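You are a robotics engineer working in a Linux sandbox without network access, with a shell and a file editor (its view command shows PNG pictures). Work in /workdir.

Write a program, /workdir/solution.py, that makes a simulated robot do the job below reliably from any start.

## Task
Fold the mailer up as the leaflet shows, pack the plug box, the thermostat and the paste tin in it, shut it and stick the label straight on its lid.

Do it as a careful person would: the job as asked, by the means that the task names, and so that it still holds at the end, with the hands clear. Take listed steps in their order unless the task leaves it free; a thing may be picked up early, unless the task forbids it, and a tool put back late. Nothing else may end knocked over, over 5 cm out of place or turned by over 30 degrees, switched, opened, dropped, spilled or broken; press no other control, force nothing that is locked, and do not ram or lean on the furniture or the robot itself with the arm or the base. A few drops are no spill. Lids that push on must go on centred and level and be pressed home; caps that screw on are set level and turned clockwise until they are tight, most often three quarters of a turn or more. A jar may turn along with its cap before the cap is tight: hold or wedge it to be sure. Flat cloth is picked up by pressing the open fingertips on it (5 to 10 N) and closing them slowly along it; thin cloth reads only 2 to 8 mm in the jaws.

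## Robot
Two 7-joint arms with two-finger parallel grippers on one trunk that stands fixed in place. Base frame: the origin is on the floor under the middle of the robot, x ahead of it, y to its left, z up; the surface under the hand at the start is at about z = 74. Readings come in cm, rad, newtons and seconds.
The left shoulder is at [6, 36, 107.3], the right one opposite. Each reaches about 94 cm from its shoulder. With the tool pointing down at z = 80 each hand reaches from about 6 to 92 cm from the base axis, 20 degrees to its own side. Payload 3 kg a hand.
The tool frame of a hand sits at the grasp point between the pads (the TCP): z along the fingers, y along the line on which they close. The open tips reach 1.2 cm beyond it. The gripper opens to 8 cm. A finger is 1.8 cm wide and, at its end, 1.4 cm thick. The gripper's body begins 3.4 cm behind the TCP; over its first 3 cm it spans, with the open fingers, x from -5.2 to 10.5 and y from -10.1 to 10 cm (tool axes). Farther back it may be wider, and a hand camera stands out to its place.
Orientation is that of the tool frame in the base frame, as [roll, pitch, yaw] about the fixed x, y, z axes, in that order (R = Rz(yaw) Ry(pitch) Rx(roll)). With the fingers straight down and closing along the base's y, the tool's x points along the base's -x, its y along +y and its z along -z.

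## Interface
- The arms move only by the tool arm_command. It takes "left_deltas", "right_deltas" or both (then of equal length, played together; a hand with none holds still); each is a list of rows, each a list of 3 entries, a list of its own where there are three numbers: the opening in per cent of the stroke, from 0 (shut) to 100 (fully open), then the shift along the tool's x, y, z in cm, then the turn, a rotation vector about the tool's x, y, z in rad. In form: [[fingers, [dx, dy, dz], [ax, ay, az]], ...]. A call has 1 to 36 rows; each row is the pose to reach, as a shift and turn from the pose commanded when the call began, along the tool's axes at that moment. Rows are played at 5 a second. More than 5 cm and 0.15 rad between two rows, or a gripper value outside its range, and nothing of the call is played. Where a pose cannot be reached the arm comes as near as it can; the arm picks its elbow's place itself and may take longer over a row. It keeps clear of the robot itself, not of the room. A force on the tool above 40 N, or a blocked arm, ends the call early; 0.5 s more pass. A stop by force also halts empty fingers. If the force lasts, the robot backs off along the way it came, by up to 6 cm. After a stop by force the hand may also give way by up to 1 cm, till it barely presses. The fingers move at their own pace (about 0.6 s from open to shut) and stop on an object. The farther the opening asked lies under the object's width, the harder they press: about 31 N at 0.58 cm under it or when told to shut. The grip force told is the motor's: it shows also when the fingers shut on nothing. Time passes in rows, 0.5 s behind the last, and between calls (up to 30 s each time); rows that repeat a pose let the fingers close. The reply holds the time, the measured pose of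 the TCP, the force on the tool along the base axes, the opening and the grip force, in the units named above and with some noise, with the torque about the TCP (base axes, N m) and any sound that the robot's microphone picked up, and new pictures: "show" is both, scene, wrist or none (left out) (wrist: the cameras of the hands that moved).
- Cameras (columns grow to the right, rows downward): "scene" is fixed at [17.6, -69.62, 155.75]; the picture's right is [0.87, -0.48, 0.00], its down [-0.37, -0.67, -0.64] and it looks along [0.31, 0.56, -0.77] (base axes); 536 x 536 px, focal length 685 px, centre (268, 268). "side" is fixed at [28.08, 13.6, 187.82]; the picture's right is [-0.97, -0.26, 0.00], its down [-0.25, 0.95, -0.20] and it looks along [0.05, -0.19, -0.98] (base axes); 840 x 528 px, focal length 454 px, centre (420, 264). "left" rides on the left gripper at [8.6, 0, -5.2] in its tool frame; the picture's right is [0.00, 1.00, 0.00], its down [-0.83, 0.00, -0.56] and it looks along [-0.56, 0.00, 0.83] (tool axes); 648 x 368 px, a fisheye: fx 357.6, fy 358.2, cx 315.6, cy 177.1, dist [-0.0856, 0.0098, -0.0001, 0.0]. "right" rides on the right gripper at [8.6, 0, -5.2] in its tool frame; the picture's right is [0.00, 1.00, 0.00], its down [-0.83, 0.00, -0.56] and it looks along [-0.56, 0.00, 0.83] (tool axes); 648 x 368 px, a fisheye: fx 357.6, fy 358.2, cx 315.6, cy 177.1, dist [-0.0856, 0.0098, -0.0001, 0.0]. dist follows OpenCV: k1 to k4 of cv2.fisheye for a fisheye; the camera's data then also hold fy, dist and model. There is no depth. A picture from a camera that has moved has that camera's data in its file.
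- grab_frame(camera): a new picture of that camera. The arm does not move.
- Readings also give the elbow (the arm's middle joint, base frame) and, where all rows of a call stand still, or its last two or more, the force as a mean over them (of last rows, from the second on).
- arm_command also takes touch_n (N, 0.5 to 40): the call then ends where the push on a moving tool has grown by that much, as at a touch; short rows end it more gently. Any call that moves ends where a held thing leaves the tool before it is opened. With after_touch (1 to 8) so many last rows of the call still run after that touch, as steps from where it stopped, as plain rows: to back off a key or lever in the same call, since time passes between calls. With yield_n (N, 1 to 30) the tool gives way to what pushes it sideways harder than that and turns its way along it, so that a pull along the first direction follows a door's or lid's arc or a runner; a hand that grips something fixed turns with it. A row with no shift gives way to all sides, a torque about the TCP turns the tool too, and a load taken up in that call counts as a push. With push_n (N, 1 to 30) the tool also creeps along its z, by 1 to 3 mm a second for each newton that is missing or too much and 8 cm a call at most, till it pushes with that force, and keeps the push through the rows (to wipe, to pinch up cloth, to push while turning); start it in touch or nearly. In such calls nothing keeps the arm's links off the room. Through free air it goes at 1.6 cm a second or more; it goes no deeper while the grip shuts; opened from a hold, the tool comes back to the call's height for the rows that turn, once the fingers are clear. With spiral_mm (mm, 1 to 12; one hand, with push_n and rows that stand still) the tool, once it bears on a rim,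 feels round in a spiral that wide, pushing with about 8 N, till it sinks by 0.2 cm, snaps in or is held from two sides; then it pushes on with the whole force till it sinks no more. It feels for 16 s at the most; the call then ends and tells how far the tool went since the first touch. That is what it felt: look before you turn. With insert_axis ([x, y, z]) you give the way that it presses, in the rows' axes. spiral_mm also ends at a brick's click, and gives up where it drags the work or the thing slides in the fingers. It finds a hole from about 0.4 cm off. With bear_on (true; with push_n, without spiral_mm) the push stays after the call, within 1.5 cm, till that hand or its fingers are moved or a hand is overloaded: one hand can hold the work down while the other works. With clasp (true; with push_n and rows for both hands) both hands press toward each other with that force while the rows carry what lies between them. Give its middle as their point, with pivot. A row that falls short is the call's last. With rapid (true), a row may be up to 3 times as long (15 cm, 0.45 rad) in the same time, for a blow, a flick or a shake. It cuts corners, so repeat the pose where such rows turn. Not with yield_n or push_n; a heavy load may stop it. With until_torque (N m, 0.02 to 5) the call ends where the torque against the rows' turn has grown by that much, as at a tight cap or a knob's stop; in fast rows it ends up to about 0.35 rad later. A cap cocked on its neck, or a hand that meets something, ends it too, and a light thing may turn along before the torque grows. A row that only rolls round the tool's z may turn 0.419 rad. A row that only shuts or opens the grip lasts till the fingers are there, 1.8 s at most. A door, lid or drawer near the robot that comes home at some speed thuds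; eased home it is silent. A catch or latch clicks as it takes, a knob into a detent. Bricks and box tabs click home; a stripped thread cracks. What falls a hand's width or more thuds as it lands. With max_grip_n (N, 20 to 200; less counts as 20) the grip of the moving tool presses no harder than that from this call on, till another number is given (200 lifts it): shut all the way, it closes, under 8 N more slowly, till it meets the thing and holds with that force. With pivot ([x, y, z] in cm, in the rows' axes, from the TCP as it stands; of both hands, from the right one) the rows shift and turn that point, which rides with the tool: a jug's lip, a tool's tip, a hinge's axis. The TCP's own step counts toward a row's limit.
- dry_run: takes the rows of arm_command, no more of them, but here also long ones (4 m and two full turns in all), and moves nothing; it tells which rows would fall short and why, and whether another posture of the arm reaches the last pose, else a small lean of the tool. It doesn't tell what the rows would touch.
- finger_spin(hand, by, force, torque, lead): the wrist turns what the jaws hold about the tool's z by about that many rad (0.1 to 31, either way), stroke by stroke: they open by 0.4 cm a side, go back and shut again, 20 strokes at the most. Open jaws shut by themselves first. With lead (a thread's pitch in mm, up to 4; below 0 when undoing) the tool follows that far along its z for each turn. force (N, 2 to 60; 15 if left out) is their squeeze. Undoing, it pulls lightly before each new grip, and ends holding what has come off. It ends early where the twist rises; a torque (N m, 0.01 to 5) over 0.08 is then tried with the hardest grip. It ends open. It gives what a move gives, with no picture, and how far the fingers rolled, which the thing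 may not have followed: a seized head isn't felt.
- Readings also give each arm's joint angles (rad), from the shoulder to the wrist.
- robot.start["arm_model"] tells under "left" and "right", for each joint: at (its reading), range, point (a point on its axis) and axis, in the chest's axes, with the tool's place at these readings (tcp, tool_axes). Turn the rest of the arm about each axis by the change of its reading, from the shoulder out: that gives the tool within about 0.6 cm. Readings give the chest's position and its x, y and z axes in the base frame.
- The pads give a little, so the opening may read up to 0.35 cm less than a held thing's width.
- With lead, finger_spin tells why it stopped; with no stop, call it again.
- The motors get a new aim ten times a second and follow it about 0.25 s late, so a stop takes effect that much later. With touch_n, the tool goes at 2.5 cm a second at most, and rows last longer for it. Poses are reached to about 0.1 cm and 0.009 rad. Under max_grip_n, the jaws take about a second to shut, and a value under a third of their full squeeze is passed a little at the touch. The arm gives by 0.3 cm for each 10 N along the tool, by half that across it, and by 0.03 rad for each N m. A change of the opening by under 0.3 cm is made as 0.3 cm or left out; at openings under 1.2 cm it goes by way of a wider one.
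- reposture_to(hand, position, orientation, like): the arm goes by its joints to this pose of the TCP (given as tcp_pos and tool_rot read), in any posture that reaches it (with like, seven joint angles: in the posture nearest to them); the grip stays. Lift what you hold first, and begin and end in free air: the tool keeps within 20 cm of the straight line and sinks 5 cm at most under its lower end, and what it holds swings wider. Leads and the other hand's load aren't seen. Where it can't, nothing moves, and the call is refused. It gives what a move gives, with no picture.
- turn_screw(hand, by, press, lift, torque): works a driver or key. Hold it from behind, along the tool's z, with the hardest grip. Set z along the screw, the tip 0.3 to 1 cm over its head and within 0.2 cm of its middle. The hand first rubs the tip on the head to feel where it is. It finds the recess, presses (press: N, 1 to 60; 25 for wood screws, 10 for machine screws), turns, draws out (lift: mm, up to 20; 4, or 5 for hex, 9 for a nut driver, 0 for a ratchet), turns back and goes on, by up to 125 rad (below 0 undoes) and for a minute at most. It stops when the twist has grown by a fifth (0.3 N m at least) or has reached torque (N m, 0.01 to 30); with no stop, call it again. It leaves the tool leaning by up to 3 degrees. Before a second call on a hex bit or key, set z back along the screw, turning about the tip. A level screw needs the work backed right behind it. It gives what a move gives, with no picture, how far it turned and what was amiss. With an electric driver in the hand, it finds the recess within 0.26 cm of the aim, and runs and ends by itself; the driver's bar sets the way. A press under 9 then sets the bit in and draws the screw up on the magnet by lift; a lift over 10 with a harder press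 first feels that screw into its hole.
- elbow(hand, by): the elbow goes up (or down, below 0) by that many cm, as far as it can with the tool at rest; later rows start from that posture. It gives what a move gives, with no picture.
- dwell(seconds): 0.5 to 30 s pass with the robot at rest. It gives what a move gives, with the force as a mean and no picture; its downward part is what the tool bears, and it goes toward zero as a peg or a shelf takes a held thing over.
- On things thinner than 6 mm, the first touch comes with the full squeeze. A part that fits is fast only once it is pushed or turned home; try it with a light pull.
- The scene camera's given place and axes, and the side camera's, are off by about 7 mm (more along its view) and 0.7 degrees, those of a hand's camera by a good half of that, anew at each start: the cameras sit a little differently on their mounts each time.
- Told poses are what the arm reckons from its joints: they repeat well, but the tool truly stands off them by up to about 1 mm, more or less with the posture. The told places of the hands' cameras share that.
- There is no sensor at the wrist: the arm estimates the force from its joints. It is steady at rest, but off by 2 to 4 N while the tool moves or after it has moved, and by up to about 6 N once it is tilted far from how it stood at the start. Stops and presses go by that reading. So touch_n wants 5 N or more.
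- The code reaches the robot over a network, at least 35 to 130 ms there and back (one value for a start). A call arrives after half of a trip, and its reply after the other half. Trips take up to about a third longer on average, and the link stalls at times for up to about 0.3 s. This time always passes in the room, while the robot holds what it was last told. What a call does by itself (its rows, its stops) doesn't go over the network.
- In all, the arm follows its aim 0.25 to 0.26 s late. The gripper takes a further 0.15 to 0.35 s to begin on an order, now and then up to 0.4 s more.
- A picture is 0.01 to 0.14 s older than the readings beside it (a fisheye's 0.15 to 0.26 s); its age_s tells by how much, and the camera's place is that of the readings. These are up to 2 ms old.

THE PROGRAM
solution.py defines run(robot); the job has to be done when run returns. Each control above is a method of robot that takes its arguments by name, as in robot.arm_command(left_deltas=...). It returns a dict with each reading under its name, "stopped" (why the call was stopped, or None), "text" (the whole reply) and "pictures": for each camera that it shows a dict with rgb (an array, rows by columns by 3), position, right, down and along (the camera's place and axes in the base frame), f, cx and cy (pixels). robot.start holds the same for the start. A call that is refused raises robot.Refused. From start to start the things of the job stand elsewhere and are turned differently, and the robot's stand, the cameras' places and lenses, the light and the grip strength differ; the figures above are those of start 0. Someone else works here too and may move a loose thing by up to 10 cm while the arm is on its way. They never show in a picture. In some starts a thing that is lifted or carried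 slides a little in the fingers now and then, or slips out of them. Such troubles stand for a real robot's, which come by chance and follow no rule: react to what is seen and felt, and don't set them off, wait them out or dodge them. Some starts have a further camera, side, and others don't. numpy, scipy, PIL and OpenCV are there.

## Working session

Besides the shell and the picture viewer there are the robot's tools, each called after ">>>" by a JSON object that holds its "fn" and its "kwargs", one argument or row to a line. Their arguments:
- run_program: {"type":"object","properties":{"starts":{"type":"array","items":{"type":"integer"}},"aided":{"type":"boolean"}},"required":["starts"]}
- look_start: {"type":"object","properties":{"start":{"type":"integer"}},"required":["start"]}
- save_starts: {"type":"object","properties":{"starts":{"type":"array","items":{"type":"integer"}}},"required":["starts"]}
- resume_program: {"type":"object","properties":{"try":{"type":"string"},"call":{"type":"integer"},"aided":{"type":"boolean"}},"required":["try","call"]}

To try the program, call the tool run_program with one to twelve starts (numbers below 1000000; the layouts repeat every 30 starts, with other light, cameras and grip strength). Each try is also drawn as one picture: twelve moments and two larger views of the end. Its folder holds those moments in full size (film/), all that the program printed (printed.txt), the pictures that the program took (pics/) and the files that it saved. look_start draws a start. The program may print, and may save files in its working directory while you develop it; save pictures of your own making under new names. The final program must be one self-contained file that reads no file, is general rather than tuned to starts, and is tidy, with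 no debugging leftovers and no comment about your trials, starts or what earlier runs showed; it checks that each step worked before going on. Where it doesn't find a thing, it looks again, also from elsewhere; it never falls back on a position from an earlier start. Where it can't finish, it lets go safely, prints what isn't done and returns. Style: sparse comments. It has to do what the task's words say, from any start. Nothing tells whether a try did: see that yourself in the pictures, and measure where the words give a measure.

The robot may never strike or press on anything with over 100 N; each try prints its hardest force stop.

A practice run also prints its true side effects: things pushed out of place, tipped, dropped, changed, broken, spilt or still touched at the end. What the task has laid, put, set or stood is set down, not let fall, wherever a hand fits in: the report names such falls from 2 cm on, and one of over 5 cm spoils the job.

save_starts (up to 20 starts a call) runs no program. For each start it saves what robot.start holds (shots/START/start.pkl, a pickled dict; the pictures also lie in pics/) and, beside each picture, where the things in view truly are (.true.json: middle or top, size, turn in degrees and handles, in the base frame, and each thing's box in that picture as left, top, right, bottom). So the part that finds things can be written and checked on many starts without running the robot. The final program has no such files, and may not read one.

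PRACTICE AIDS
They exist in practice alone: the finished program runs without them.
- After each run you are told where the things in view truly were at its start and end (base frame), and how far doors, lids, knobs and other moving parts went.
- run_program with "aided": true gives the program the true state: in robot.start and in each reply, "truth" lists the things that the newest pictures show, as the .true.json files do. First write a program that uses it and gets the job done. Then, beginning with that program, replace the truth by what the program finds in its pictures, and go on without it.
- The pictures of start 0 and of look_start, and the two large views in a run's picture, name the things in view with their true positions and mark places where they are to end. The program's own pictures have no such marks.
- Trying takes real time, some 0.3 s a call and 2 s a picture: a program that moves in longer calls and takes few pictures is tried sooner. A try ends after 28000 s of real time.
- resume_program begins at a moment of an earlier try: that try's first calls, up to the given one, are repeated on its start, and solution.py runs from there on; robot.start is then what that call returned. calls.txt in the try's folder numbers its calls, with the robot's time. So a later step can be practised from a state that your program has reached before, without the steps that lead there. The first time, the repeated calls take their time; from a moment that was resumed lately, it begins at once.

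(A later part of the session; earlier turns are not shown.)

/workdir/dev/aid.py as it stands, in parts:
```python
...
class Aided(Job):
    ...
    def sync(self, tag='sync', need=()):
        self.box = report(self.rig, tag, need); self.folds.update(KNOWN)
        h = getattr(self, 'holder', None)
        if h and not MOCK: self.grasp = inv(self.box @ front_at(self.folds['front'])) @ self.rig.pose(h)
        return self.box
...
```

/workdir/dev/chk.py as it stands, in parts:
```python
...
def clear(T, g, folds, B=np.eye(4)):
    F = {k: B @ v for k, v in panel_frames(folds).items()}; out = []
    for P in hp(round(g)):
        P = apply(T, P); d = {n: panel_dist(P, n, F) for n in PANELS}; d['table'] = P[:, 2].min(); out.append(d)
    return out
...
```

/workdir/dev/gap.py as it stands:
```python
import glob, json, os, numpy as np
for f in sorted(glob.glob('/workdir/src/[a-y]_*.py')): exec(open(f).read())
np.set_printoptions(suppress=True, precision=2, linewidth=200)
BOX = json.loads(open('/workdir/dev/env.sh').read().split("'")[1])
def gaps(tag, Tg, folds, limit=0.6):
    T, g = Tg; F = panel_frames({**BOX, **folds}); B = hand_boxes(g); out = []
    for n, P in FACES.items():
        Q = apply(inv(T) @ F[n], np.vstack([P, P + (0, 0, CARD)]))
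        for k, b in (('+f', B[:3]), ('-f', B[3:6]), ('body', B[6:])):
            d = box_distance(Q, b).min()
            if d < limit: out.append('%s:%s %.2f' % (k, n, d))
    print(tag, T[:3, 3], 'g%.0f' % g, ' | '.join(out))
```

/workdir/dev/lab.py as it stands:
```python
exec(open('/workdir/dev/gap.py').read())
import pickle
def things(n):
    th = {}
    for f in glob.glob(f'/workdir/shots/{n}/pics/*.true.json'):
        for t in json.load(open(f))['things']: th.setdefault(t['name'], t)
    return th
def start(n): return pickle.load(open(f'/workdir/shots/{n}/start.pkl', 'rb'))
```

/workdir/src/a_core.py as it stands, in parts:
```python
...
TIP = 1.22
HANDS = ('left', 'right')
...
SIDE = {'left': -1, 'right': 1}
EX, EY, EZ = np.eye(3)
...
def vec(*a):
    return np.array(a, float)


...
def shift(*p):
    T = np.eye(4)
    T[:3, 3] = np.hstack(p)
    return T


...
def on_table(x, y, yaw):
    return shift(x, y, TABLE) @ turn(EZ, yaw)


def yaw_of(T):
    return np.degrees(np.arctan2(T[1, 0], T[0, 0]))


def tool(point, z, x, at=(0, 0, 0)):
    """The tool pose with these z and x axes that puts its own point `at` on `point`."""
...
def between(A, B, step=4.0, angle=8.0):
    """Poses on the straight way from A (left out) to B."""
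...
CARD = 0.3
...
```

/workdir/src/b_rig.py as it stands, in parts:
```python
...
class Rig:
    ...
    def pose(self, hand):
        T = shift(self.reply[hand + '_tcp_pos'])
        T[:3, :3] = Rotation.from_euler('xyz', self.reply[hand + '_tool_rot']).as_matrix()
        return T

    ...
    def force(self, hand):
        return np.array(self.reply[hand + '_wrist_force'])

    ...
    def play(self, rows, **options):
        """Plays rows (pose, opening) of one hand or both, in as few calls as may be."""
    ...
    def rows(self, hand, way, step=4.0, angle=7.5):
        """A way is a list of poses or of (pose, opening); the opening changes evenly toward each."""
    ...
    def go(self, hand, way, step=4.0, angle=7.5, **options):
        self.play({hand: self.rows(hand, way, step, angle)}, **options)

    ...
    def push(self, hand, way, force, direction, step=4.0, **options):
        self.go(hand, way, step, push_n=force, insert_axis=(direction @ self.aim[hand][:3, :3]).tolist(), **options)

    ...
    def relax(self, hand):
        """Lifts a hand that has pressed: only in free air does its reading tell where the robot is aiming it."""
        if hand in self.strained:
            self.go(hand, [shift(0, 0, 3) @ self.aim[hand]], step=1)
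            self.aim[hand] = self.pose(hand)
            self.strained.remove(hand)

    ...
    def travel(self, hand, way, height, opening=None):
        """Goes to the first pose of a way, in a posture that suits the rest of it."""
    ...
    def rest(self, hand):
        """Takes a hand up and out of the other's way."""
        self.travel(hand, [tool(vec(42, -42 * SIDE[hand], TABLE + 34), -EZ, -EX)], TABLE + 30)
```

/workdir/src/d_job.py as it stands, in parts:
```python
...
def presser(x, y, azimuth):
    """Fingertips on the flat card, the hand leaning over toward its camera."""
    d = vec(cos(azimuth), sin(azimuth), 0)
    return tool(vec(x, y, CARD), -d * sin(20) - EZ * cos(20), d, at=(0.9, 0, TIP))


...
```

View /workdir/pics/a.png

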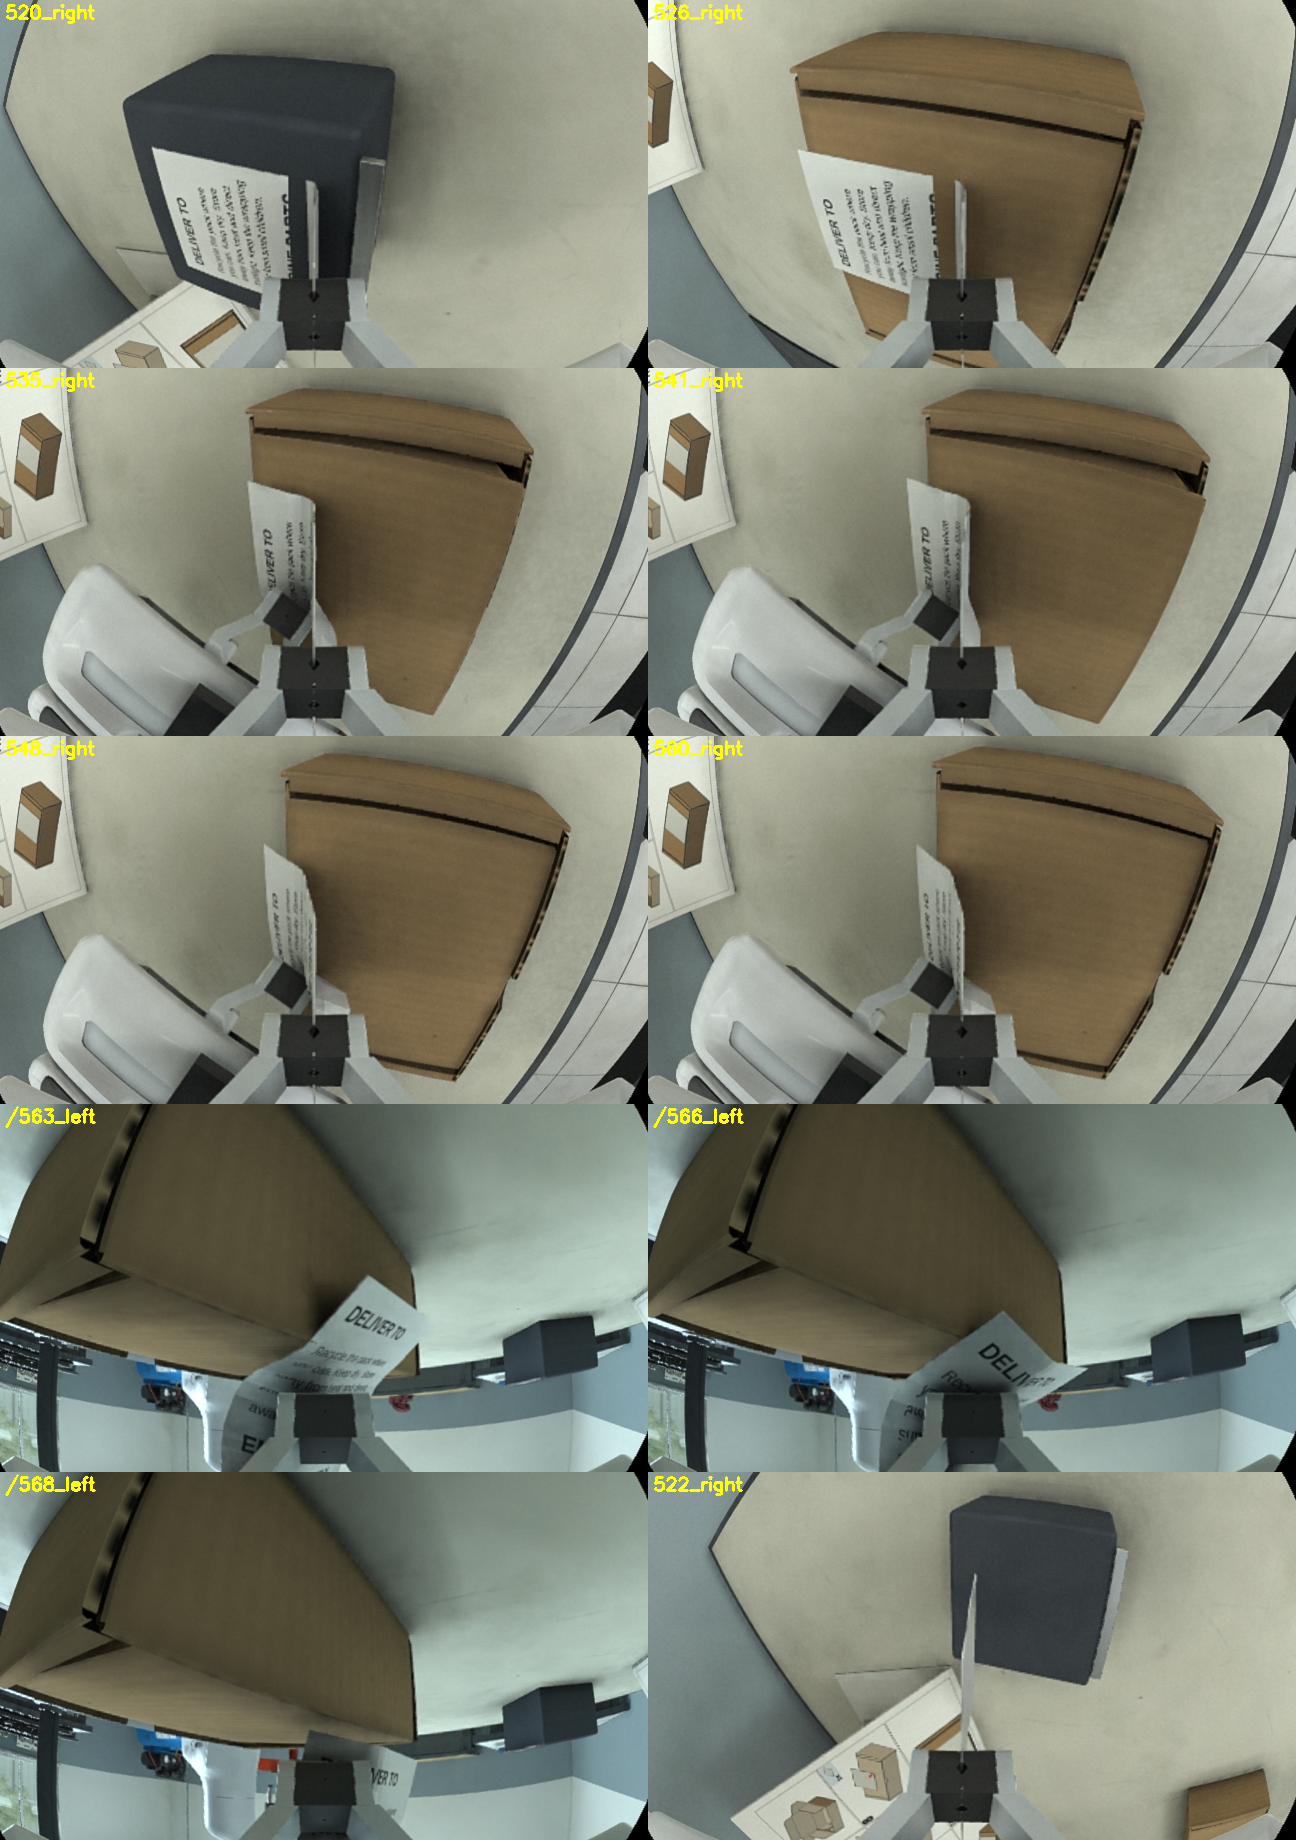

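```bash
cd /workdir
cat dev/layouts.py; python - <<'E'
exec(open('/workdir/dev/lab.py').read())
for n in range(30):
    t=things(n); s=start(n)
    f=lambda k:(('%3.0f,%3.0f'%tuple(t[k]['centre'][:2]))+(' %4.0f'%t[k]['yaw'] if k in('mailer','label','leaflet','plug box') else '')) if k in t else '-'
    print('%2d'%n,'M',f('mailer'),'| L',f('label'),'| lf',f('leaflet'),'| plug',f('plug box'),'| tin',f('paste tin'),'| th',f('thermostat'),'|','side' in s['pictures'], np.round(s['chest position'],1), t['mailer']['foot_top_z'][0])
E
```

```text
import json,glob,numpy as np,cv2,pickle
def T(s):
    d={}
    for f in glob.glob(f'/workdir/shots/{s}/pics/*.true.json'):
        for t in json.load(open(f))['things']: d.setdefault(t['name'],t)
    return d
half=[(0,-12.65),(12,-12.4),(14.7,-10.9),(14.7,-6.3),(15.83,-6.15),(22.9,-5.8),(22.9,5.8),(15.83,6.15),(14.7,6.3),(14.7,10.9),(12,12.4),(8.3,12.8),(12,14.5),(13.9,18.3),(13.9,22),(8,24.3),(7.8,29),(6,30.5)]
OUT=np.array(half+[(-x,y) for x,y in half[::-1]])
def R2(a): a=np.radians(a); return np.array([[np.cos(a),-np.sin(a)],[np.sin(a),np.cos(a)]])
if __name__=='__main__':
    ims=[]
    for s in range(30):
        d=T(s); im=np.full((240,320,3),255,np.uint8); px=lambda P:np.int32(np.c_[160-np.array(P)[:,1]*2.5,240-(np.array(P)[:,0]-10)*2.5])
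        for x in range(20,101,20): cv2.line(im,tuple(px([(x,-64)])[0]),tuple(px([(x,64)])[0]),(225,225,225))
        for y in range(-60,61,20): cv2.line(im,tuple(px([(0,y)])[0]),tuple(px([(110,y)])[0]),(225,225,225) if y else (150,150,150))
        m=d['mailer']; cv2.polylines(im,[px(OUT@R2(m['yaw']).T+m['centre'][:2])],True,(0,80,160),2)
        row=f"{s} M {m['centre'][:2]} {m['yaw']:.0f}"
        for n,c in (('plug box',(0,0,255)),('thermostat',(100,100,100)),('paste tin',(0,200,230)),('label feeder',(0,0,0)),('label',(255,0,0))):
            if n in d:
                t=d[n]; a,b=t['size'][:2]; q=np.array([(a,b),(-a,b),(-a,-b),(a,-b)])/2
                cv2.polylines(im,[px(q@R2(t['yaw']).T+t['centre'][:2])],True,c,2)
                if n=='label': row+=f" L {t['centre'][:2]} {t['yaw']:.0f}"
        cv2.putText(im,str(s),(5,20),0,.7,(0,0,0),2); cv2.rectangle(im,(0,0),(319,239),(0,0,0)); ims.append(im); print(row)
    cv2.imwrite('/workdir/pics/layouts.png',np.vstack([np.hstack(ims[i:i+6]) for i in range(0,30,6)]))
 0 M  50, -7   32 | L  40,-37  -61 | lf - | plug  37, 36  -70 | tin  62, 38 | th  54, 36 | True [ -0.   -0.  107.3] 74.0
 1 M  48,  7 -126 | L  48,-37  -78 | lf - | plug  43, 36  -67 | tin  65, 30 | th  59, 42 | True [  0.    0.  107.3] 74.0
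 2 M  63, 12   85 | L  48,-24 -109 | lf - | plug  48, 53  -22 | tin  42, 34 | th  52, 32 | True [  0.   -0.  107.3] 74.0
 3 M  53,  1    9 | L  47,-29  -81 | lf - | plug  54, 43  -24 | tin  42, 37 | th  61, 26 | True [  0.   -0.  107.3] 74.0
 4 M  44, -5 -106 | L  61,-31  -75 | lf - | plug  45, 38  103 | tin  64, 37 | th  64, 22 | True [  0.   -0.  107.3] 74.0
 5 M  63,  2  -36 | L  63,-24 -103 | lf - | plug  56, 39 -107 | tin  67, 41 | th  77, 45 | True [ -0.    0.  107.3] 74.0
 6 M  52, -1  -69 | L  62,-37  -96 | lf - | plug  51, 26    0 | tin  71, 21 | th  58, 36 | True [  0.    0.  107.3] 74.0
 7 M  52, -0 -131 | L  47,-32 -105 | lf - | plug  53, 24   -5 | tin  76, 27 | th  42, 19 | True [ -0.   -0.  107.3] 74.0
 8 M  52, -4  -73 | L  64,-36 -112 | lf - | plug  43, 34 -153 | tin  62, 30 | th  40, 25 | True [ -0.   -0.  107.3] 74.0
 9 M  59, 11  -60 | L  68,-23  -74 | lf - | plug  51, 44  -50 | tin  61, 37 | th  75, 40 | True [  0.   -0.  107.3] 74.0
10 M  54, 14  -79 | L  68,-19  -87 | lf - | plug  47, 46  147 | tin  79, 30 | th  71, 54 | True [ -0.    0.  107.3] 74.0
11 M  70, 12  127 | L  70,-28  -91 | lf - | plug  54, 35   54 | tin  68, 43 | th  46, 23 | True [  0.   -0.  107.3] 74.0
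12 M  58, 13 -144 | L  60,-27 -106 | lf - | plug  51, 32 -165 | tin  48, 50 | th  62, 40 | True [  0.   -0.  107.3] 74.0
13 M  59,  5  -65 | L  71,-23  -56 | lf - | plug  72, 38   78 | tin  52, 38 | th  63, 28 | True [ -0.   -0.  107.3] 74.0
14 M  52, 17  -80 | L  48,-24 -126 | lf - | plug  45, 52  -94 | tin  67, 38 | th  54, 50 | True [  0.    0.  107.3] 74.0
15 M  54, -5  -83 | L  65,-36 -121 | lf - | plug  48, 33  -22 | tin  58, 26 | th  82, 24 | True [  0.    0.  107.3] 74.0
16 M  51,  4 -101 | L  66,-22 -102 | lf - | plug  52, 36  155 | tin  51, 52 | th  75, 28 | True [ -0.   -0.  107.3] 74.0
17 M  65, 17  114 | L  54,-19  -99 | lf - | plug  41, 37   97 | tin  72, 51 | th  54, 48 | True [  0.    0.  107.3] 74.0
18 M  56,  9  133 | L  69,-35  -52 | lf - | plug  45, 37  -75 | tin  54, 33 | th  72, 34 | True [ -0.    0.  107.3] 74.0
19 M  45,  3 -119 | L  54,-38  -71 | lf - | plug  48, 38  -90 | tin  57, 42 | th  44, 26 | True [  0.   -0.  107.3] 74.0
20 M  53, -0  -65 | L  51,-37  -73 | lf - | plug  56, 41  -70 | tin  59, 30 | th  38, 21 | True [  0.    0.  107.3] 74.0
21 M  42, -9  -74 | L  63,-28 -120 | lf - | plug  40, 31   45 | tin  56, 20 | th  69, 16 | True [  0.    0.  107.3] 74.0
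22 M  51,  2 -104 | L  74,-24 -106 | lf - | plug  46, 24   80 | tin  70, 21 | th  48, 39 | True [  0.   -0.  107.3] 74.0
23 M  63,  8 -148 | L  63,-25 -115 | lf - | plug  47, 30  103 | tin  54, 41 | th  56, 30 | True [ -0.    0.  107.3] 74.0
24 M  42, -7  -74 | L  64,-30 -113 | lf - | plug  44, 28 -170 | tin  65, 31 | th  56, 24 | True [  0.   -0.  107.3] 74.0
25 M  71, 10  109 | L  62,-35 -110 | lf - | plug  52, 39  150 | tin  56, 27 | th  48, 26 | True [  0.   -0.  107.3] 74.0
26 M  59,  1   -4 | L  58,-24  -92 | lf - | plug  50, 35   55 | tin  76, 41 | th  47, 51 | True [  0.    0.  107.3] 74.0
27 M  51, -1 -138 | L  43,-37  -97 | lf - | plug  53, 48 -113 | tin  70, 37 | th  44, 35 | True [  0.   -0.  107.3] 74.0
28 M  59, 15   70 | L  66,-18  -73 | lf - | plug  48, 48 -156 | tin  60, 52 | th  77, 51 | True [  0.   -0.  107.3] 74.0
29 M  50, 12  -78 | L  69,-14 -125 | lf - | plug  49, 54 -129 | tin  65, 38 | th  64, 46 | True [ -0.    0.  107.3] 74.0
```

View /workdir/pics/layouts.png

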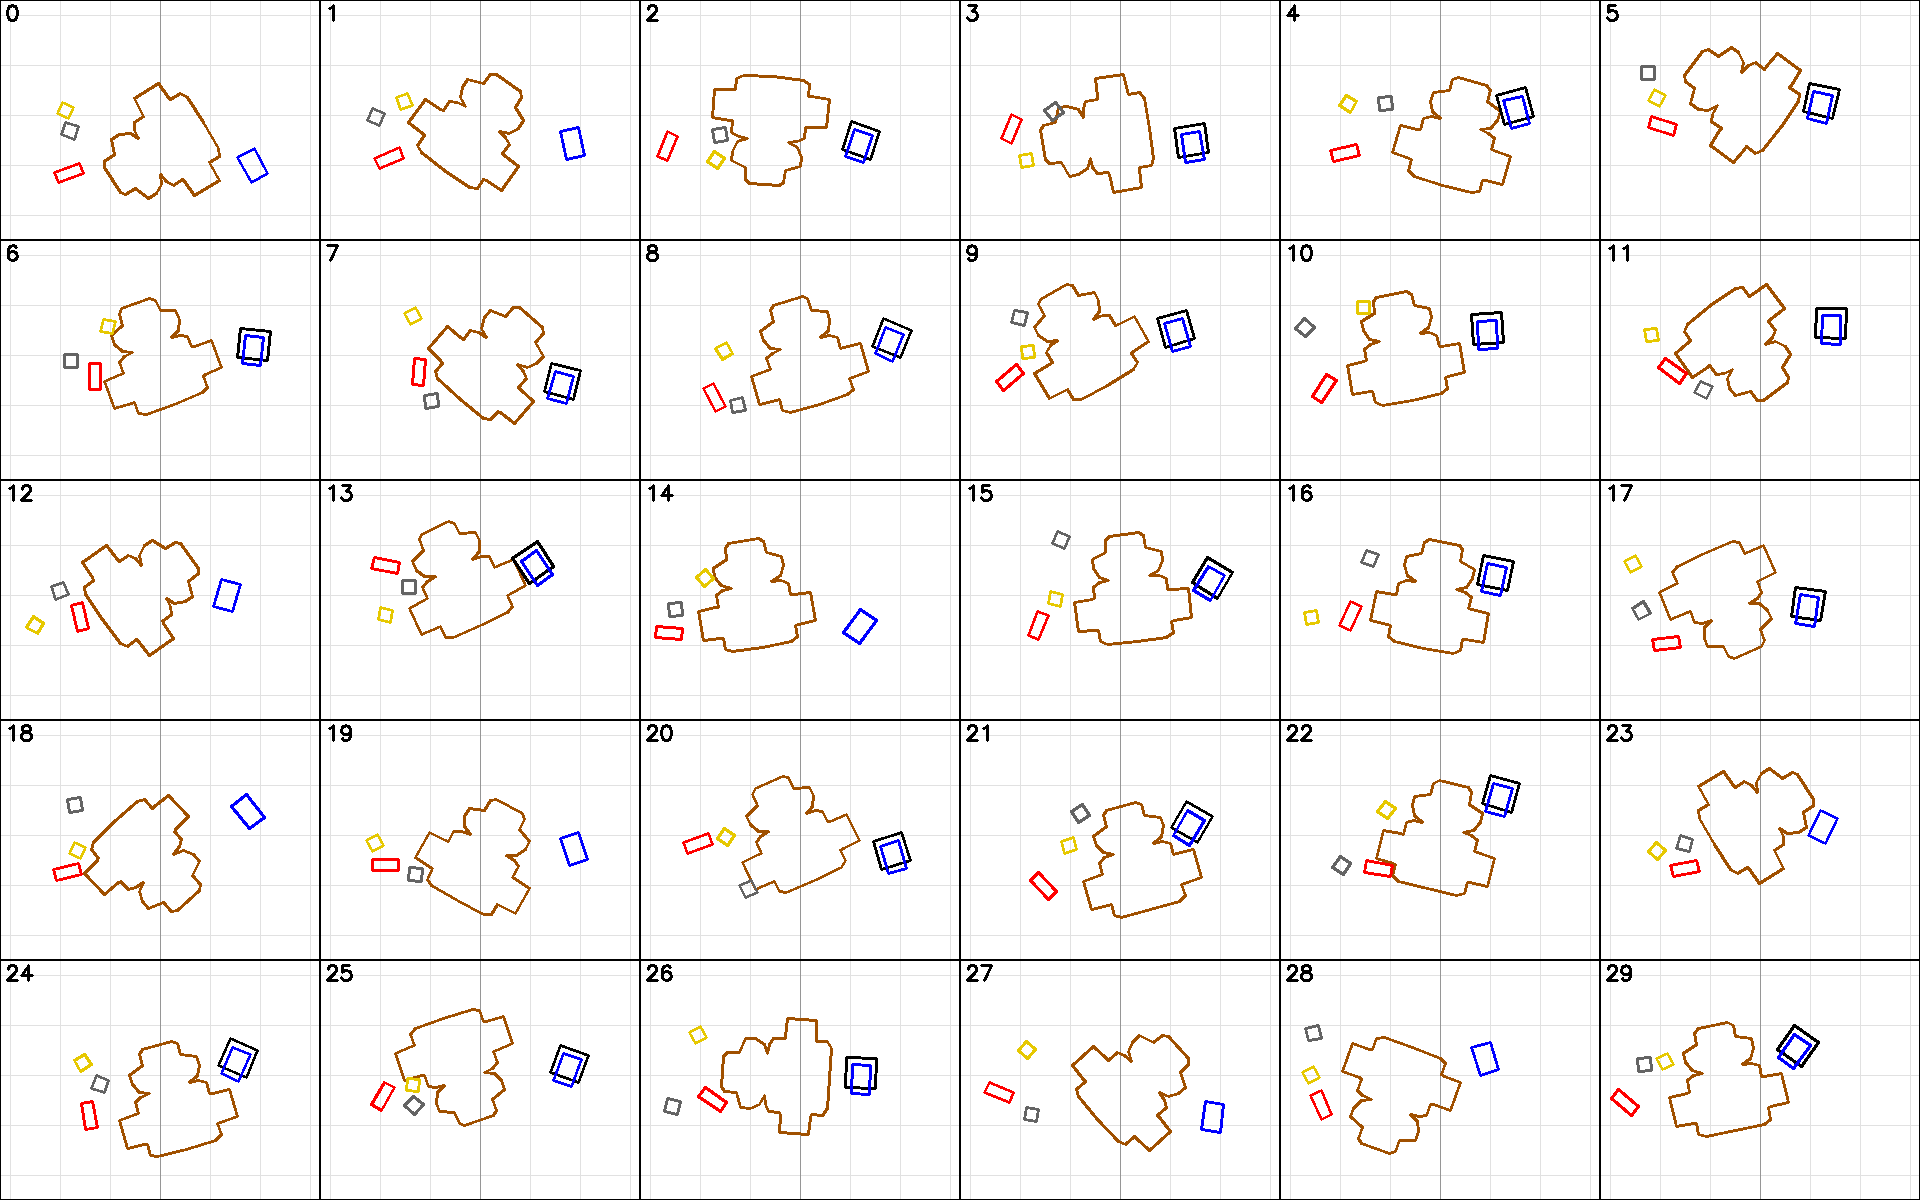

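```bash
cd /workdir; grep -l -i "drag" dev/*.py runs/*/solution.py runs/*/printed.txt | head -20; for r in $(grep -l -i "drag" runs/*/printed.txt); do echo $r; cat $r | cut -c1-220 | head -20; sed -n '/^def run/,$p' $(dirname $r)/solution.py; done
```

```text
runs/053_start15/solution.py
```

```bash
cd /workdir; for r in 044 045 046 047 048 049; do echo "== $r"; sed -n '/^def run/,$p' runs/$r*/solution.py | cut -c1-230| head -14; cat runs/$r*/printed.txt | cut -c1-200 | head -8; done 2>/dev/null | head -150
```

```text
== 044
def run(robot):
    J = Aided(robot); rig = J.rig; hand = J.holder = 'right'; J.grasp = pinch(6.5, 1); J.box = on_table(51.3, 10, -108)
    def tipped(first, last, down):
        way = []
        for tip in span(first, last, 4):
            wall = np.interp(tip, (0, 70, 100, 140), (88, 95, 103, 131))
            floor = shift(0, 0, -down) @ J.box @ turn(-EX, tip, PANELS['back'][1])
            way.append(J.front_pose(wall - tip, floor))
        return way
    for a, b in ((100, 70), (70, 0)):
        rig.go(hand, tipped(a, b, -0.5 if b else 0)); J.note(b, ['back', 'front'])
    rig.wait(5); J.note('5s', ['back', 'front'])
70: box [56.9  7.8] -107.4 z5.45 t62 |front=21 back=63 | r [ 6.06 -3.58 18.11] F[ 1 -1  1] w0.48
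0: box [54.8  8.5] -108.1 z0.25 t2 |front=47 back=62 | r [  6.13 -10.12   6.05] F[-1 -2  1] w0.74
5s: box [54.8  8.5] -108.1 z0.25 t2 |front=47 back=62 | r [  6.13 -10.12   6.08] F[-1 -2  1] w0.74
== 045
def run(robot):
    J = Aided(robot); rig = J.rig
    rig.grip('right', 60); rig.go('right', [shift(0, 0, 6) @ rig.aim['right']]); B = J.sync('free', ['front', 'back'])
    P = B @ tool(vec(19.5, 0, CARD), -EZ, EX, at=(0, 0, TIP)); J.hold_down('right', P, 12, 0)
    J.take_front('left', -7, 75); J.bend_front(90); J.note('pinched', ['front', 'back']); rig.rest('right')
    B = J.sync('sync', ['front', 'back'])
    n = 'right front ear'
    way = sweep_way(J, n, (13.2, -11), [(-12, -23, 24, 29), (138, -23, 28, 29)])
    rig.travel('right', [shift(0, 0, 5) @ way[0]] + way, 92, 0); rig.go('right', way[:1], step=1.5); rig.go('right', way, step=.8); J.note('ear', [n]); rig.wait(5)
    rig.go('right', way[::-1][:15], step=1.5); rig.go('right', [shift(0, 0, 5) @ rig.aim['right']]); J.sync('free', [n, 'back'])
    n = 'right back ear'
    way = sweep_way(J, n, (13.5, 10.3), [(-10, 0, 65, 0), (35, 0, 65, 0), (70, -20, 57, 5), (105, -30, 50, 15), (138, -30, 50, 15)])
    out = shift(5 * B[:3, 0]) @ way[0]
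    rig.travel('right', [out] + way, 92, 0); rig.go('right', way[:1], step=1)
free: box [54.9  8.4] -108.1 z-0.05 t0 |front=27 back=64 lid=5 | r [  6.13 -10.3   12.01] F[-1 -1  1] w4.74
pinched: box [56.5  8. ] -111.7 z0.05 t0 |front=71 | l [-6.15 -8.15  6.7 ] F[ 6 -6 14] w0.47 | r [19.51 -0.32  1.52] F[-2 -1 12] w0.00
sync: box [57.4  8.4] -108.6 z0.05 t0 |front=68 back=64 lid=5 | l [-6.05 -8.51  6.55] F[ 4 -4 11] w0.48
ear: box [57.8  8.5] -106.8 z-0.05 t0 |front=65 back=64 RFE=139 | l [-6.22 -8.65  6.47] F[ 2 -3  9] w0.50 | r [ 7.37 -4.71  6.72] F[1 0 1] w0.00
free: box [57.8  8.5] -107.5 z-0.05 t0 |front=65 RFE=81 | l [-6.13 -8.74  6.45] F[ 1 -3  8] w0.52 | r [12.96 -6.4  11.03] F[-2 -2  0] w0.00
Traceback (most recent call last):
== 046
def run(robot):
    J = Aided(robot); rig = J.rig; B = J.sync('free', ['front', 'back'])
    P = B @ tool(vec(19.5, 0, CARD), -EZ, EX, at=(0, 0, TIP)); J.hold_down('right', P, 20, 0)
    J.take_front('left', -7.6); J.note('pinched'); J.bend_front(92); J.note('pinched'); rig.relax('right')
    B = J.sync('sync', ['front', 'back'])
    n = 'right front ear'
    way = sweep_way(J, n, (13.4, -10.3), [(-12, -10, 20, -100), (138, -10, 28, -90)])
    rig.travel('right', [shift(5 * B[:3, 0] + 2 * EZ) @ way[0]] + way, 88, 0); rig.go('right', way[:1], step=1.5); rig.go('right', way, step=.8); J.note('ear', [n]); rig.wait(5)
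    rig.go('right', way[::-1][:15], step=1.5); rig.go('right', [shift(9 * B[:3, 0] + 4 * EZ) @ rig.aim['right']]); J.sync('free', [n, 'back'])
    n = 'right back ear'
    way = sweep_way(J, n, (13.9, 10.9), [(-8, -12, 39, -138), (15, -15, 39, -135), (45, -30, 32, -122), (90, -25, 28, -105), (138, -20, 30, -95)])
    out = shift(5 * B[:3, 0] + 2 * EZ) @ way[0]
    rig.go('right', [shift(3 * B[:3, 0] + 4 * EZ) @ out, out]); rig.go('right', way[:1], step=1)
    for a, b in ((0, 9), (8, 15), (14, 21), (20, 99)):
free: box [54.9  8.4] -108.1 z-0.05 t0 |front=27 back=64 lid=5 | r [  6.11 -10.26  12.03] F[-1 -1  2] w4.74
Traceback (most recent call last):
  File "solution.py", line 674, in run
    J.take_front('left', -7.6); J.note('pinched'); J.bend_front(92); J.note('pinched'); rig.relax('right')
== 047
def run(robot):
    J = Aided(robot); rig = J.rig; B = J.sync('free', ['front', 'back'])
    P = B @ tool(vec(9, -2.2, CARD), -EZ, EY, at=(0, 0, TIP)); J.hold_down('right', P, 20, 0)
    J.take_front('left', -7.6); J.note('pinched'); rig.relax("right"); rig.go("right", [shift(0,0,6) @ rig.aim["right"], shift(6 * EZ + 10 * B[:3, 0]) @ rig.aim["right"]]); J.bend_front(92)
    B = J.sync('sync', ['front', 'back'])
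    n = 'right front ear'
    way = sweep_way(J, n, (13.4, -10.3), [(-12, -10, 20, -100), (138, -10, 28, -90)])
    rig.travel('right', [shift(5 * B[:3, 0] + 2 * EZ) @ way[0]] + way, 88, 0); rig.go('right', way[:1], step=1.5); rig.go('right', way, step=.8); J.note('ear', [n]); rig.wait(5)
    rig.go('right', way[::-1][:15], step=1.5); rig.go('right', [shift(9 * B[:3, 0] + 4 * EZ) @ rig.aim['right']]); J.sync('free', [n, 'back'])
    n = 'right back ear'
    way = sweep_way(J, n, (13.9, 10.9), [(-8, -12, 39, -138), (15, -15, 39, -135), (45, -30, 32, -122), (90, -25, 28, -105), (138, -20, 30, -95)])
    out = shift(5 * B[:3, 0] + 2 * EZ) @ way[0]
    rig.go('right', [shift(3 * B[:3, 0] + 4 * EZ) @ out, out]); rig.go('right', way[:1], step=1)
    for a, b in ((0, 9), (8, 15), (14, 21), (20, 99)):
free: box [54.9  8.4] -108.1 z-0.05 t0 |front=27 back=64 lid=5 | r [  6.11 -10.26  12.03] F[-1 -1  2] w4.74
pinched: box [55.2  8.5] -108.1 z0.05 t0 |front=72 back=64 | l [-7.37 -7.99  5.91] F[ 1  1 -1] w0.28 | r [ 8.91 -2.32  1.52] F[-1 -1 19] w0.00
sync: box [55.2  8.6] -108.1 z0.05 t0 |front=90 | l [-7.33 -6.18  6.14] F[ 2 -1  3] w0.28 | r [19.24 -2.43  9.74] F[-2 -1  1] w0.00
ear: box [55.2  8.7] -107.5 z-0.05 t0 |front=90 back=66 RFE=139 | l [-7.33 -6.09  6.13] F[-1 -1  3] w0.26 | r [ 7.28 -2.31  5.42] F[ 0 -1 -1] w0.00
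free: box [55.1  8.7] -108.1 z0.05 t0 |front=91 RFE=81 | l [-7.25 -6.07  6.13] F[ 0 -1  3] w0.26 | r [22.48 -3.61  9.38] F[-2 -1  0] w0.00
ear: box [55.1  8.7] -108.1 z0.05 t0 |front=91 RFE=81 RBE=17 | l [-7.27 -6.05  6.14] F[-1 -1  3] w0.26 | r [14.52  6.34  6.19] F[ 1 -1  0] w0.00
ear: box [55.2  8.7] -106.8 z0.05 t0 |front=91 RFE=81 RBE=26 | l [-7.39 -5.97  6.14] F[-1  0  4] w0.26 | r [12.48  3.53  7.34] F[ 1  0 -1] w0.00
ear: box [55.7  9. ] -105.0 z-0.05 t0 |front=90 back=65 RFE=81 RBE=26 RW=62 | l [-7.28 -6.14  6.14] F[-3  0  2] w0.32 | r [9.14 2.44 7.61] F[ 2 -3  3] w0.00
== 048
def run(robot):
    J = Aided(robot); rig = J.rig; J.regain('left', ['front', 'back']); B = J.box
    n = 'right back ear'
    way = sweep_way(J, n, (13.4, 9.4), [(10, -5, 32, -188), (45, -30, 34, -160), (80, -45, 37, -140), (138, -45, 32, -108)])
    out = shift(5 * B[:3, 0] + 2 * EZ) @ way[0]
    rig.go('right', [shift(3 * B[:3, 0] + 4 * EZ) @ out, out]); rig.go('right', way[:1], step=1)
    for a, b in ((0, 9), (8, 15), (14, 99)):
        rig.go('right', way[a:b], step=.8); J.note('ear', [n, 'back'])
    rig.wait(5)
    rig.go('right', way[::-1][:7], step=1.5); rig.go('right', [shift(5 * B[:3, 0]) @ rig.aim['right'], shift(12 * B[:3, 0] + 3 * EZ) @ rig.aim['right']]); B = J.sync('free', [n, 'back'])
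    W = lambda *a: (B @ roller(*a)[0], a[3]); N = ['right outer', 'right top', 'right inner', n, 'back']
    P0 = rig.aim['left']; rolled = lambda a: B @ turn(-EY, a, (-HALF_X, 0, 0)) @ inv(B) @ P0
    rig.go('right', [W(26, 9, 40, 0), W(26, 4.5, 40, 0)])
    rig.go('left', [rolled(a) for a in span(0, 12, 2)]); J.note('rolled', N)
resume: box [55.1  8.7] -108.1 z0.05 t0 |front=91 RFE=81 RBE=26 RW=47 | l [-7.24 -6.08  6.13] F[-1 -1  4] w0.26 | r [19.01  3.24 10.56] F[-2 -2  0] w0.00
Traceback (most recent call last):
  File "solution.py", line 678, in run
    rig.go('right', [shift(3 * B[:3, 0] + 4 * EZ) @ out, out]); rig.go('right', way[:1], step=1)
== 049
def run(robot):
    J = Aided(robot); rig = J.rig; J.regain('right')
    if hasattr(robot, 'arms'):
        J.grasp = pinch('right', 6.5, 0); rig.travel('right', [J.front_pose(74)], 92, 0); rig.rest('left')
    J.slide(on_table(52, 8, -90)); J.sync('slid', ['front'])
    J.set_front(); J.sync('set', ['front'])
    J.fold_front_ear('left'); J.sync('LFE', ['left front ear'])
    J.fold_back_ear('left'); J.sync('LBE', ['left back ear'])
    J.lift_side('left'); J.sync('LS', ['left outer'])
resume: box [51.2 10. ] -108.1 z0.05 t1 |front=83 | r [ 6.48 -6.67  5.97] F[ 0 -2  4] w0.28
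slid: box [55.2  7.9] -99.8 z0.05 t0 |front=42 | r [ 8.  -8.8  6. ] F[-1 -3  1] w0.00
Traceback (most recent call last):
  File "solution.py", line 745, in run
```

```bash
cd /workdir; cat > dev/m1.py <<'E'

def run(robot):
    J = Aided(robot); rig = J.rig; J.holder = None
    B = J.sync('start'); rig.rest('left'); h = 'right'; QUIET.append('left')
    for name, T, g, F, d in (('flat', tool(vec(0, 3, CARD), -EZ, EX, at=(0, 0, TIP)), 0, 6, 1), ('flat', None, 0, 15, -1), ('open', None, 100, 6, 1), ('edge', presser(0, 3, 0), 0, 6, 1), ('edge', None, 0, 15, -1)):
        if T is not None: base = T
        P = B @ base
        rig.travel(h, [shift(0, 0, 2) @ P, P], 80, g); rig.go(h, [shift(0, 0, 0.5) @ P], step=1); rig.go(h, [shift(0, 0, -0.1) @ P], step=0.08)
        rig.push(h, [rig.aim[h]] * 8, F, -EZ); p0 = rig.pose(h)[:3, 3]
        rig.push(h, [shift(0, 3 * d, 0) @ rig.aim[h]], F, -EZ, step=0.2); print(name, F, 'moved', rig.pose(h)[:3, 3] - p0, rig.force(h))
        rig.relax(h); B0 = B; B = J.sync('after'); print('   blank', (B - B0)[:2, 3])
    C = {'right': tool(vec(15.75, 7.75, 0.05), -EZ, EX, at=(0, 0, TIP)), 'left': tool(vec(-15.75, -7.75, 0.05), -EZ, -EX, at=(0, 0, TIP))}
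    out = {h: shift(0.6 * SIDE[h], 0.6 * SIDE[h], 0) @ C[h] for h in HANDS}; QUIET.clear()
    for h in HANDS:
        rig.travel(h, [shift(0, 0, 2) @ B @ out[h], B @ C[h]], 85, 0)
    def both(f, **k): rig.play({h: rig.rows(h, f(h), **k) for h in HANDS})
    both(lambda h: [shift(0, 0, 0.5) @ B @ out[h]], step=1); both(lambda h: [B @ out[h], B @ C[h]], step=0.1); J.sync('caged')
    for goal in (on_table(54, 8, -83), on_table(54, 8, -140), on_table(48, 10, -60), on_table(54, 5, -90)):
        way = between(B, goal, 1, 2.5)
        rig.play({h: [(W @ C[h], 0) for W in way] for h in HANDS}); B = goal; print(goal[:2, 3], yaw_of(goal)); J.sync('moved')
E
PARKED=1 ./mk m1 15
```

```text
  mock: call 34 ['run', 'travel'] r:feeder -1.2
  mock: call 35 ['run', 'both'] r:feeder -2.7
  mock: call 36 ['run', 'both'] r:feeder -3.2 l:tips 0.5 r:tips 0.5
  mock: call 37 ['run'] l:tips 0.5 r:tips 0.5 r:feeder -1.6
  mock: call 38 ['run'] l:tips 0.5 r:tips 0.5
  mock: call 39 ['run'] l:tips 0.5 r:tips 0.5
  mock: call 40 ['run'] l:tips 0.5 r:tips 0.5
mock ok 40 calls 74 s
```

>>> {"fn": "resume_program", "kwargs": {
  "try": "030_start15",
  "call": 26,
  "aided": true
}}

```text
start 15: the program crashed; ended at 134 s after 43 calls; force stops 1, the hardest at 40 N; side effects: order box right back ear is still touched; order box right side is still touched; picture: runs/088_start15/film.png
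truly, at the start (base frame, cm): mailer middle [54.0, -5.3, 74.1], turned -83.0 degrees; plug box middle [47.8, 32.7, 74.9], turned -22.0 degrees; mailer inside top [54.4, -5.3, 74.3], turned -83.0 degrees; thermostat middle [82.0, 23.6, 76.2], turned 160.0 degrees; paste tin middle [58.5, 25.8, 75.2], turned 167.0 degrees; label middle [64.7, -35.7, 81.5], turned -121.0 degrees; label feeder middle [66.9, -37.0, 77.7], turned -121.0 degrees; mailer left inner wall middle [51.6, 14.3, 74.1], turned to 0.0 degrees (shut 90.0, open 0.0); mailer right inner wall middle [56.4, -24.9, 74.1], turned to 0.0 degrees (shut 90.0, open 0.0); mailer right wall top middle [56.0, -21.4, 74.1], turned to 0.0 degrees (shut 90.0, open 0.0); mailer right outer wall middle [55.5, -17.8, 74.1], turned to 0.0 degrees (shut 90.0, open 0.0); mailer right back ear middle [64.6, -15.9, 74.1], turned to 0.0 degrees (shut 90.0, open 0.0); mailer left wall top middle [52.1, 10.8, 74.1], turned to 0.0 degrees (shut 90.0, open 0.0); mailer left outer wall middle [52.5, 7.2, 74.1], turned to 0.0 degrees (shut 90.0, open 0.0); mailer right front ear middle [46.2, -18.1, 74.1], turned to -0.0 degrees (shut 90.0, open 0.0); mailer right lid wing middle [73.9, -13.6, 74.1], turned to 0.0 degrees (shut 90.0, open 0.0)
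truly, at the end (base frame, cm): mailer middle [54.5, 1.5, 74.2], turned -82.0 degrees; plug box middle [46.0, 54.0, 74.9], turned 0.0 degrees; mailer inside top [54.9, 1.5, 74.3], turned -82.0 degrees; thermostat middle [66.0, 54.0, 76.2], turned 160.0 degrees; paste tin middle [57.0, 54.0, 75.2], turned 167.0 degrees; label middle [64.7, -35.7, 81.5], turned -121.0 degrees; mailer right back ear middle [65.4, -8.8, 74.1], turned to -0.0 degrees (shut 90.0, open 0.0); mailer left inner wall middle [51.7, 21.0, 74.2], turned to 0.0 degrees (shut 90.0, open 0.0); mailer right outer wall middle [56.3, -11.0, 74.2], turned to 0.0 degrees (shut 90.0, open 0.0); mailer left wall top middle [52.2, 17.5, 74.2], turned to -0.0 degrees (shut 90.0, open 0.0); mailer right wall top middle [56.8, -14.5, 74.2], turned to -0.0 degrees (shut 90.0, open 0.0); mailer left front ear middle [43.7, 11.8, 74.2], turned to 0.0 degrees (shut 90.0, open 0.0); mailer left outer wall middle [52.7, 14.0, 74.2], turned to -0.0 degrees (shut 90.0, open 0.0); mailer right lid wing middle [74.6, -6.4, 74.2], turned to 0.1 degrees (shut 90.0, open 0.0); mailer back wall middle [63.8, 2.8, 74.2], turned to 0.0 degrees (shut 90.0, open 0.0); mailer right inner wall middle [57.3, -18.0, 74.2], turned to -0.0 degrees (shut 90.0, open 0.0)
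truly, parts that move: mailer left inner wall turns from 90 (shut) to 0 (open) degrees: 0 at the start, 0 to 0 on the way, 0 at the end; mailer right inner wall turns from 90 (shut) to 0 (open) degrees: 0 at the start, 0 to 0 on the way, -0 at the end; mailer right wall top turns from 90 (shut) to 0 (open) degrees: 0 at the start, 0 to 0 on the way, -0 at the end; mailer right outer wall turns from 90 (shut) to 0 (open) degrees: 0 at the start, 0 to 0 on the way, 0 at the end; mailer right back ear turns from 90 (shut) to 0 (open) degrees: 0 at the start, 0 to 0 on the way, -0 at the end; mailer left wall top turns from 90 (shut) to 0 (open) degrees: 0 at the start, 0 to 0 on the way, -0 at the end; mailer left outer wall turns from 90 (shut) to 0 (open) degrees: 0 at the start, 0 to 0 on the way, -0 at the end; mailer right front ear turns from 90 (shut) to 0 (open) degrees: -0 at the start, -0 to -0 on the way, 0 at the end
start: box [54.  -5.3] -83.1 z-0.05 t0 | | r [  3.94 -13.35  17.15] F[-1 -2  1] w0.00
flat 6 moved [0.03 2.98 0.02] [-2.  -0.9  5.9]
after: box [54.2 -3.7] -83.7 z-0.05 t0 | | r [-1.41  2.95  4.35] F[ 0  0 -1] w0.00
   blank [0.2 1.6]
flat 15 moved [-0.05 -2.69  0.  ] [-4.   5.3 14.7]
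after: box [54.3 -5.9] -83.1 z-0.05 t0 | | r [0.79 2.79 3.78] F[-3 -2  1] w0.00
   blank [ 0.1 -2.2]
open 6 moved [-0.05  2.97  0.01] [-2.6 -1.5  6.4]
after: box [54.4 -4.5] -83.1 z-0.05 t0 | | r [-1.58  3.16  4.46] F[-1 -1  0] w8.00
   blank [0.1 1.4]
edge 6 moved [-0.04  2.98  0.03] [-0.5 -3.1  6. ]
after: box [54.6 -2.6] -83.7 z0.05 t0 | | r [-1.56  2.96  4.6 ] F[-1  0  0] w0.00
   blank [0.2 1.9]
edge 15 moved [ 0.03 -2.66  0.01] [-2.5  5.3 12.1]
after: box [54.8 -4.7] -83.7 z-0.05 t0 | | r [0.45 2.69 4.13] F[-2 -1  0] w0.00
   blank [ 0.2 -2.1]
caged: box [54.8 -4.7] -83.7 z-0.05 t0 | | l [-15.74  -7.76   1.23] F[ 0 -1 -1] w0.00 | r [16.45  8.19  2.26] F[10  2 19] w0.00
Traceback (most recent call last):
  File "solution.py", line 1017, in run
    rig.play({h: [(W @ C[h], 0) for W in way] for h in HANDS}); B = goal; print(goal[:2, 3], yaw_of(goal)); J.sync('moved')
    ~~~~~~~~^^^^^^^^^^^^^^^^^^^^^^^^^^^^^^^^^^^^^^^^^^^^^^^^^^
  File "solution.py", line 944, in _heard
    try: return _play(self, *a, **k)
                ~~~~~^^^^^^^^^^^^^^^
  File "solution.py", line 355, in play
    raise Stopped(self.reply['stopped'] or short)
<run_path>.Stopped: stopped in row 13 (right hand): the force on the tool passed its limit at 40 N (the readings are from after the stop); the commanded pose is now the measured one
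```

```bash
cd /workdir; cat > dev/m1.py <<'E'

def run(robot):
    J = Aided(robot); rig = J.rig; J.holder = None
    B = J.sync('start'); QUIET.extend(HANDS)
    def both(f, **k): rig.play({h: rig.rows(h, f(h), **k) for h in HANDS})
    for z, speed, goal in ((0.1, 0.5, on_table(54, 8, -83)), (0.2, 1.2, on_table(54, 12, -123)), (-0.1, 1.2, on_table(52, 6, -90))):
        C = {h: tool(vec(12 * SIDE[h], 4, z), -EZ, SIDE[h] * EX, at=(0, 0, TIP)) for h in HANDS}
        for h in HANDS: rig.travel(h, [shift(0, 0, 2) @ B @ C[h], B @ C[h]], 78 if z != 0.1 else 88, 0)
        both(lambda h: [shift(0, 0, 0.5) @ B @ C[h]], step=1); both(lambda h: [B @ C[h]], step=0.1)
        rig.play({h: [(W @ C[h], 0) for W in between(B, goal, speed, 2.5 * speed)] for h in HANDS}); print(rig.force('left'), rig.force('right'))
        both(lambda h: [shift(0, 0, 2) @ rig.aim[h]]); print(goal[:2, 3], yaw_of(goal))
        if MOCK: J.box = goal
        B = J.sync('pressed')
    C = {'right': tool(vec(15.75, 7.75, 0.05), -EZ, EX, at=(0, 0, TIP)), 'left': tool(vec(-15.75, -7.75, 0.05), -EZ, -EX, at=(0, 0, TIP))}
    out = {h: shift(0.6 * SIDE[h], 0.6 * SIDE[h], 0) @ C[h] for h in HANDS}; QUIET.clear()
    for h in HANDS:
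        rig.travel(h, [shift(0, 0, 2) @ B @ out[h], B @ C[h]], 78, 0)
    both(lambda h: [shift(0, 0, 0.5) @ B @ out[h]], step=1); both(lambda h: [B @ out[h], B @ C[h]], step=0.1); J.sync('caged')
    for goal in (on_table(54, 12, -83), on_table(54, 14, -140), on_table(46, 12, -80), on_table(54, 5, -90)):
        way = between(B, goal, 1, 2.5)
        rig.play({h: [(W @ C[h], 0) for W in way] for h in HANDS}); B = goal; print(goal[:2, 3], yaw_of(goal)); J.sync('moved')
E
PARKED=1 ./mk m1 15
```

```text
  mock: call 3 ['run', 'travel'] r:feeder -0.2
  mock: call 4 ['run', 'both'] r:feeder -0.2
  mock: call 5 ['run', 'both'] r:feeder -0.2
  mock: call 17 ['run', 'both'] l:tips 0.4 r:tips 0.4
  mock: call 18 ['run'] l:tips 0.4 r:tips 0.4
  mock: call 23 ['run', 'both'] l:tips 0.5 r:tips 0.5
  mock: call 24 ['run'] l:tips 0.5 r:tips 0.5
  mock: call 25 ['run'] l:tips 0.5 r:tips 0.5
  mock: call 26 ['run'] l:tips 0.5 r:tips 0.5
  mock: call 27 ['run'] l:tips 0.5 r:tips 0.5
mock ok 27 calls 49 s
```

```bash
cd /workdir; sed -i 's/vec(12 \* SIDE\[h\], 4, z)/vec(12 * SIDE[h] - 2, 4, z)/' dev/m1.py; PARKED=1 ./mk m1 15 | grep -v tips
```

```text
mock ok 27 calls 49 s
```

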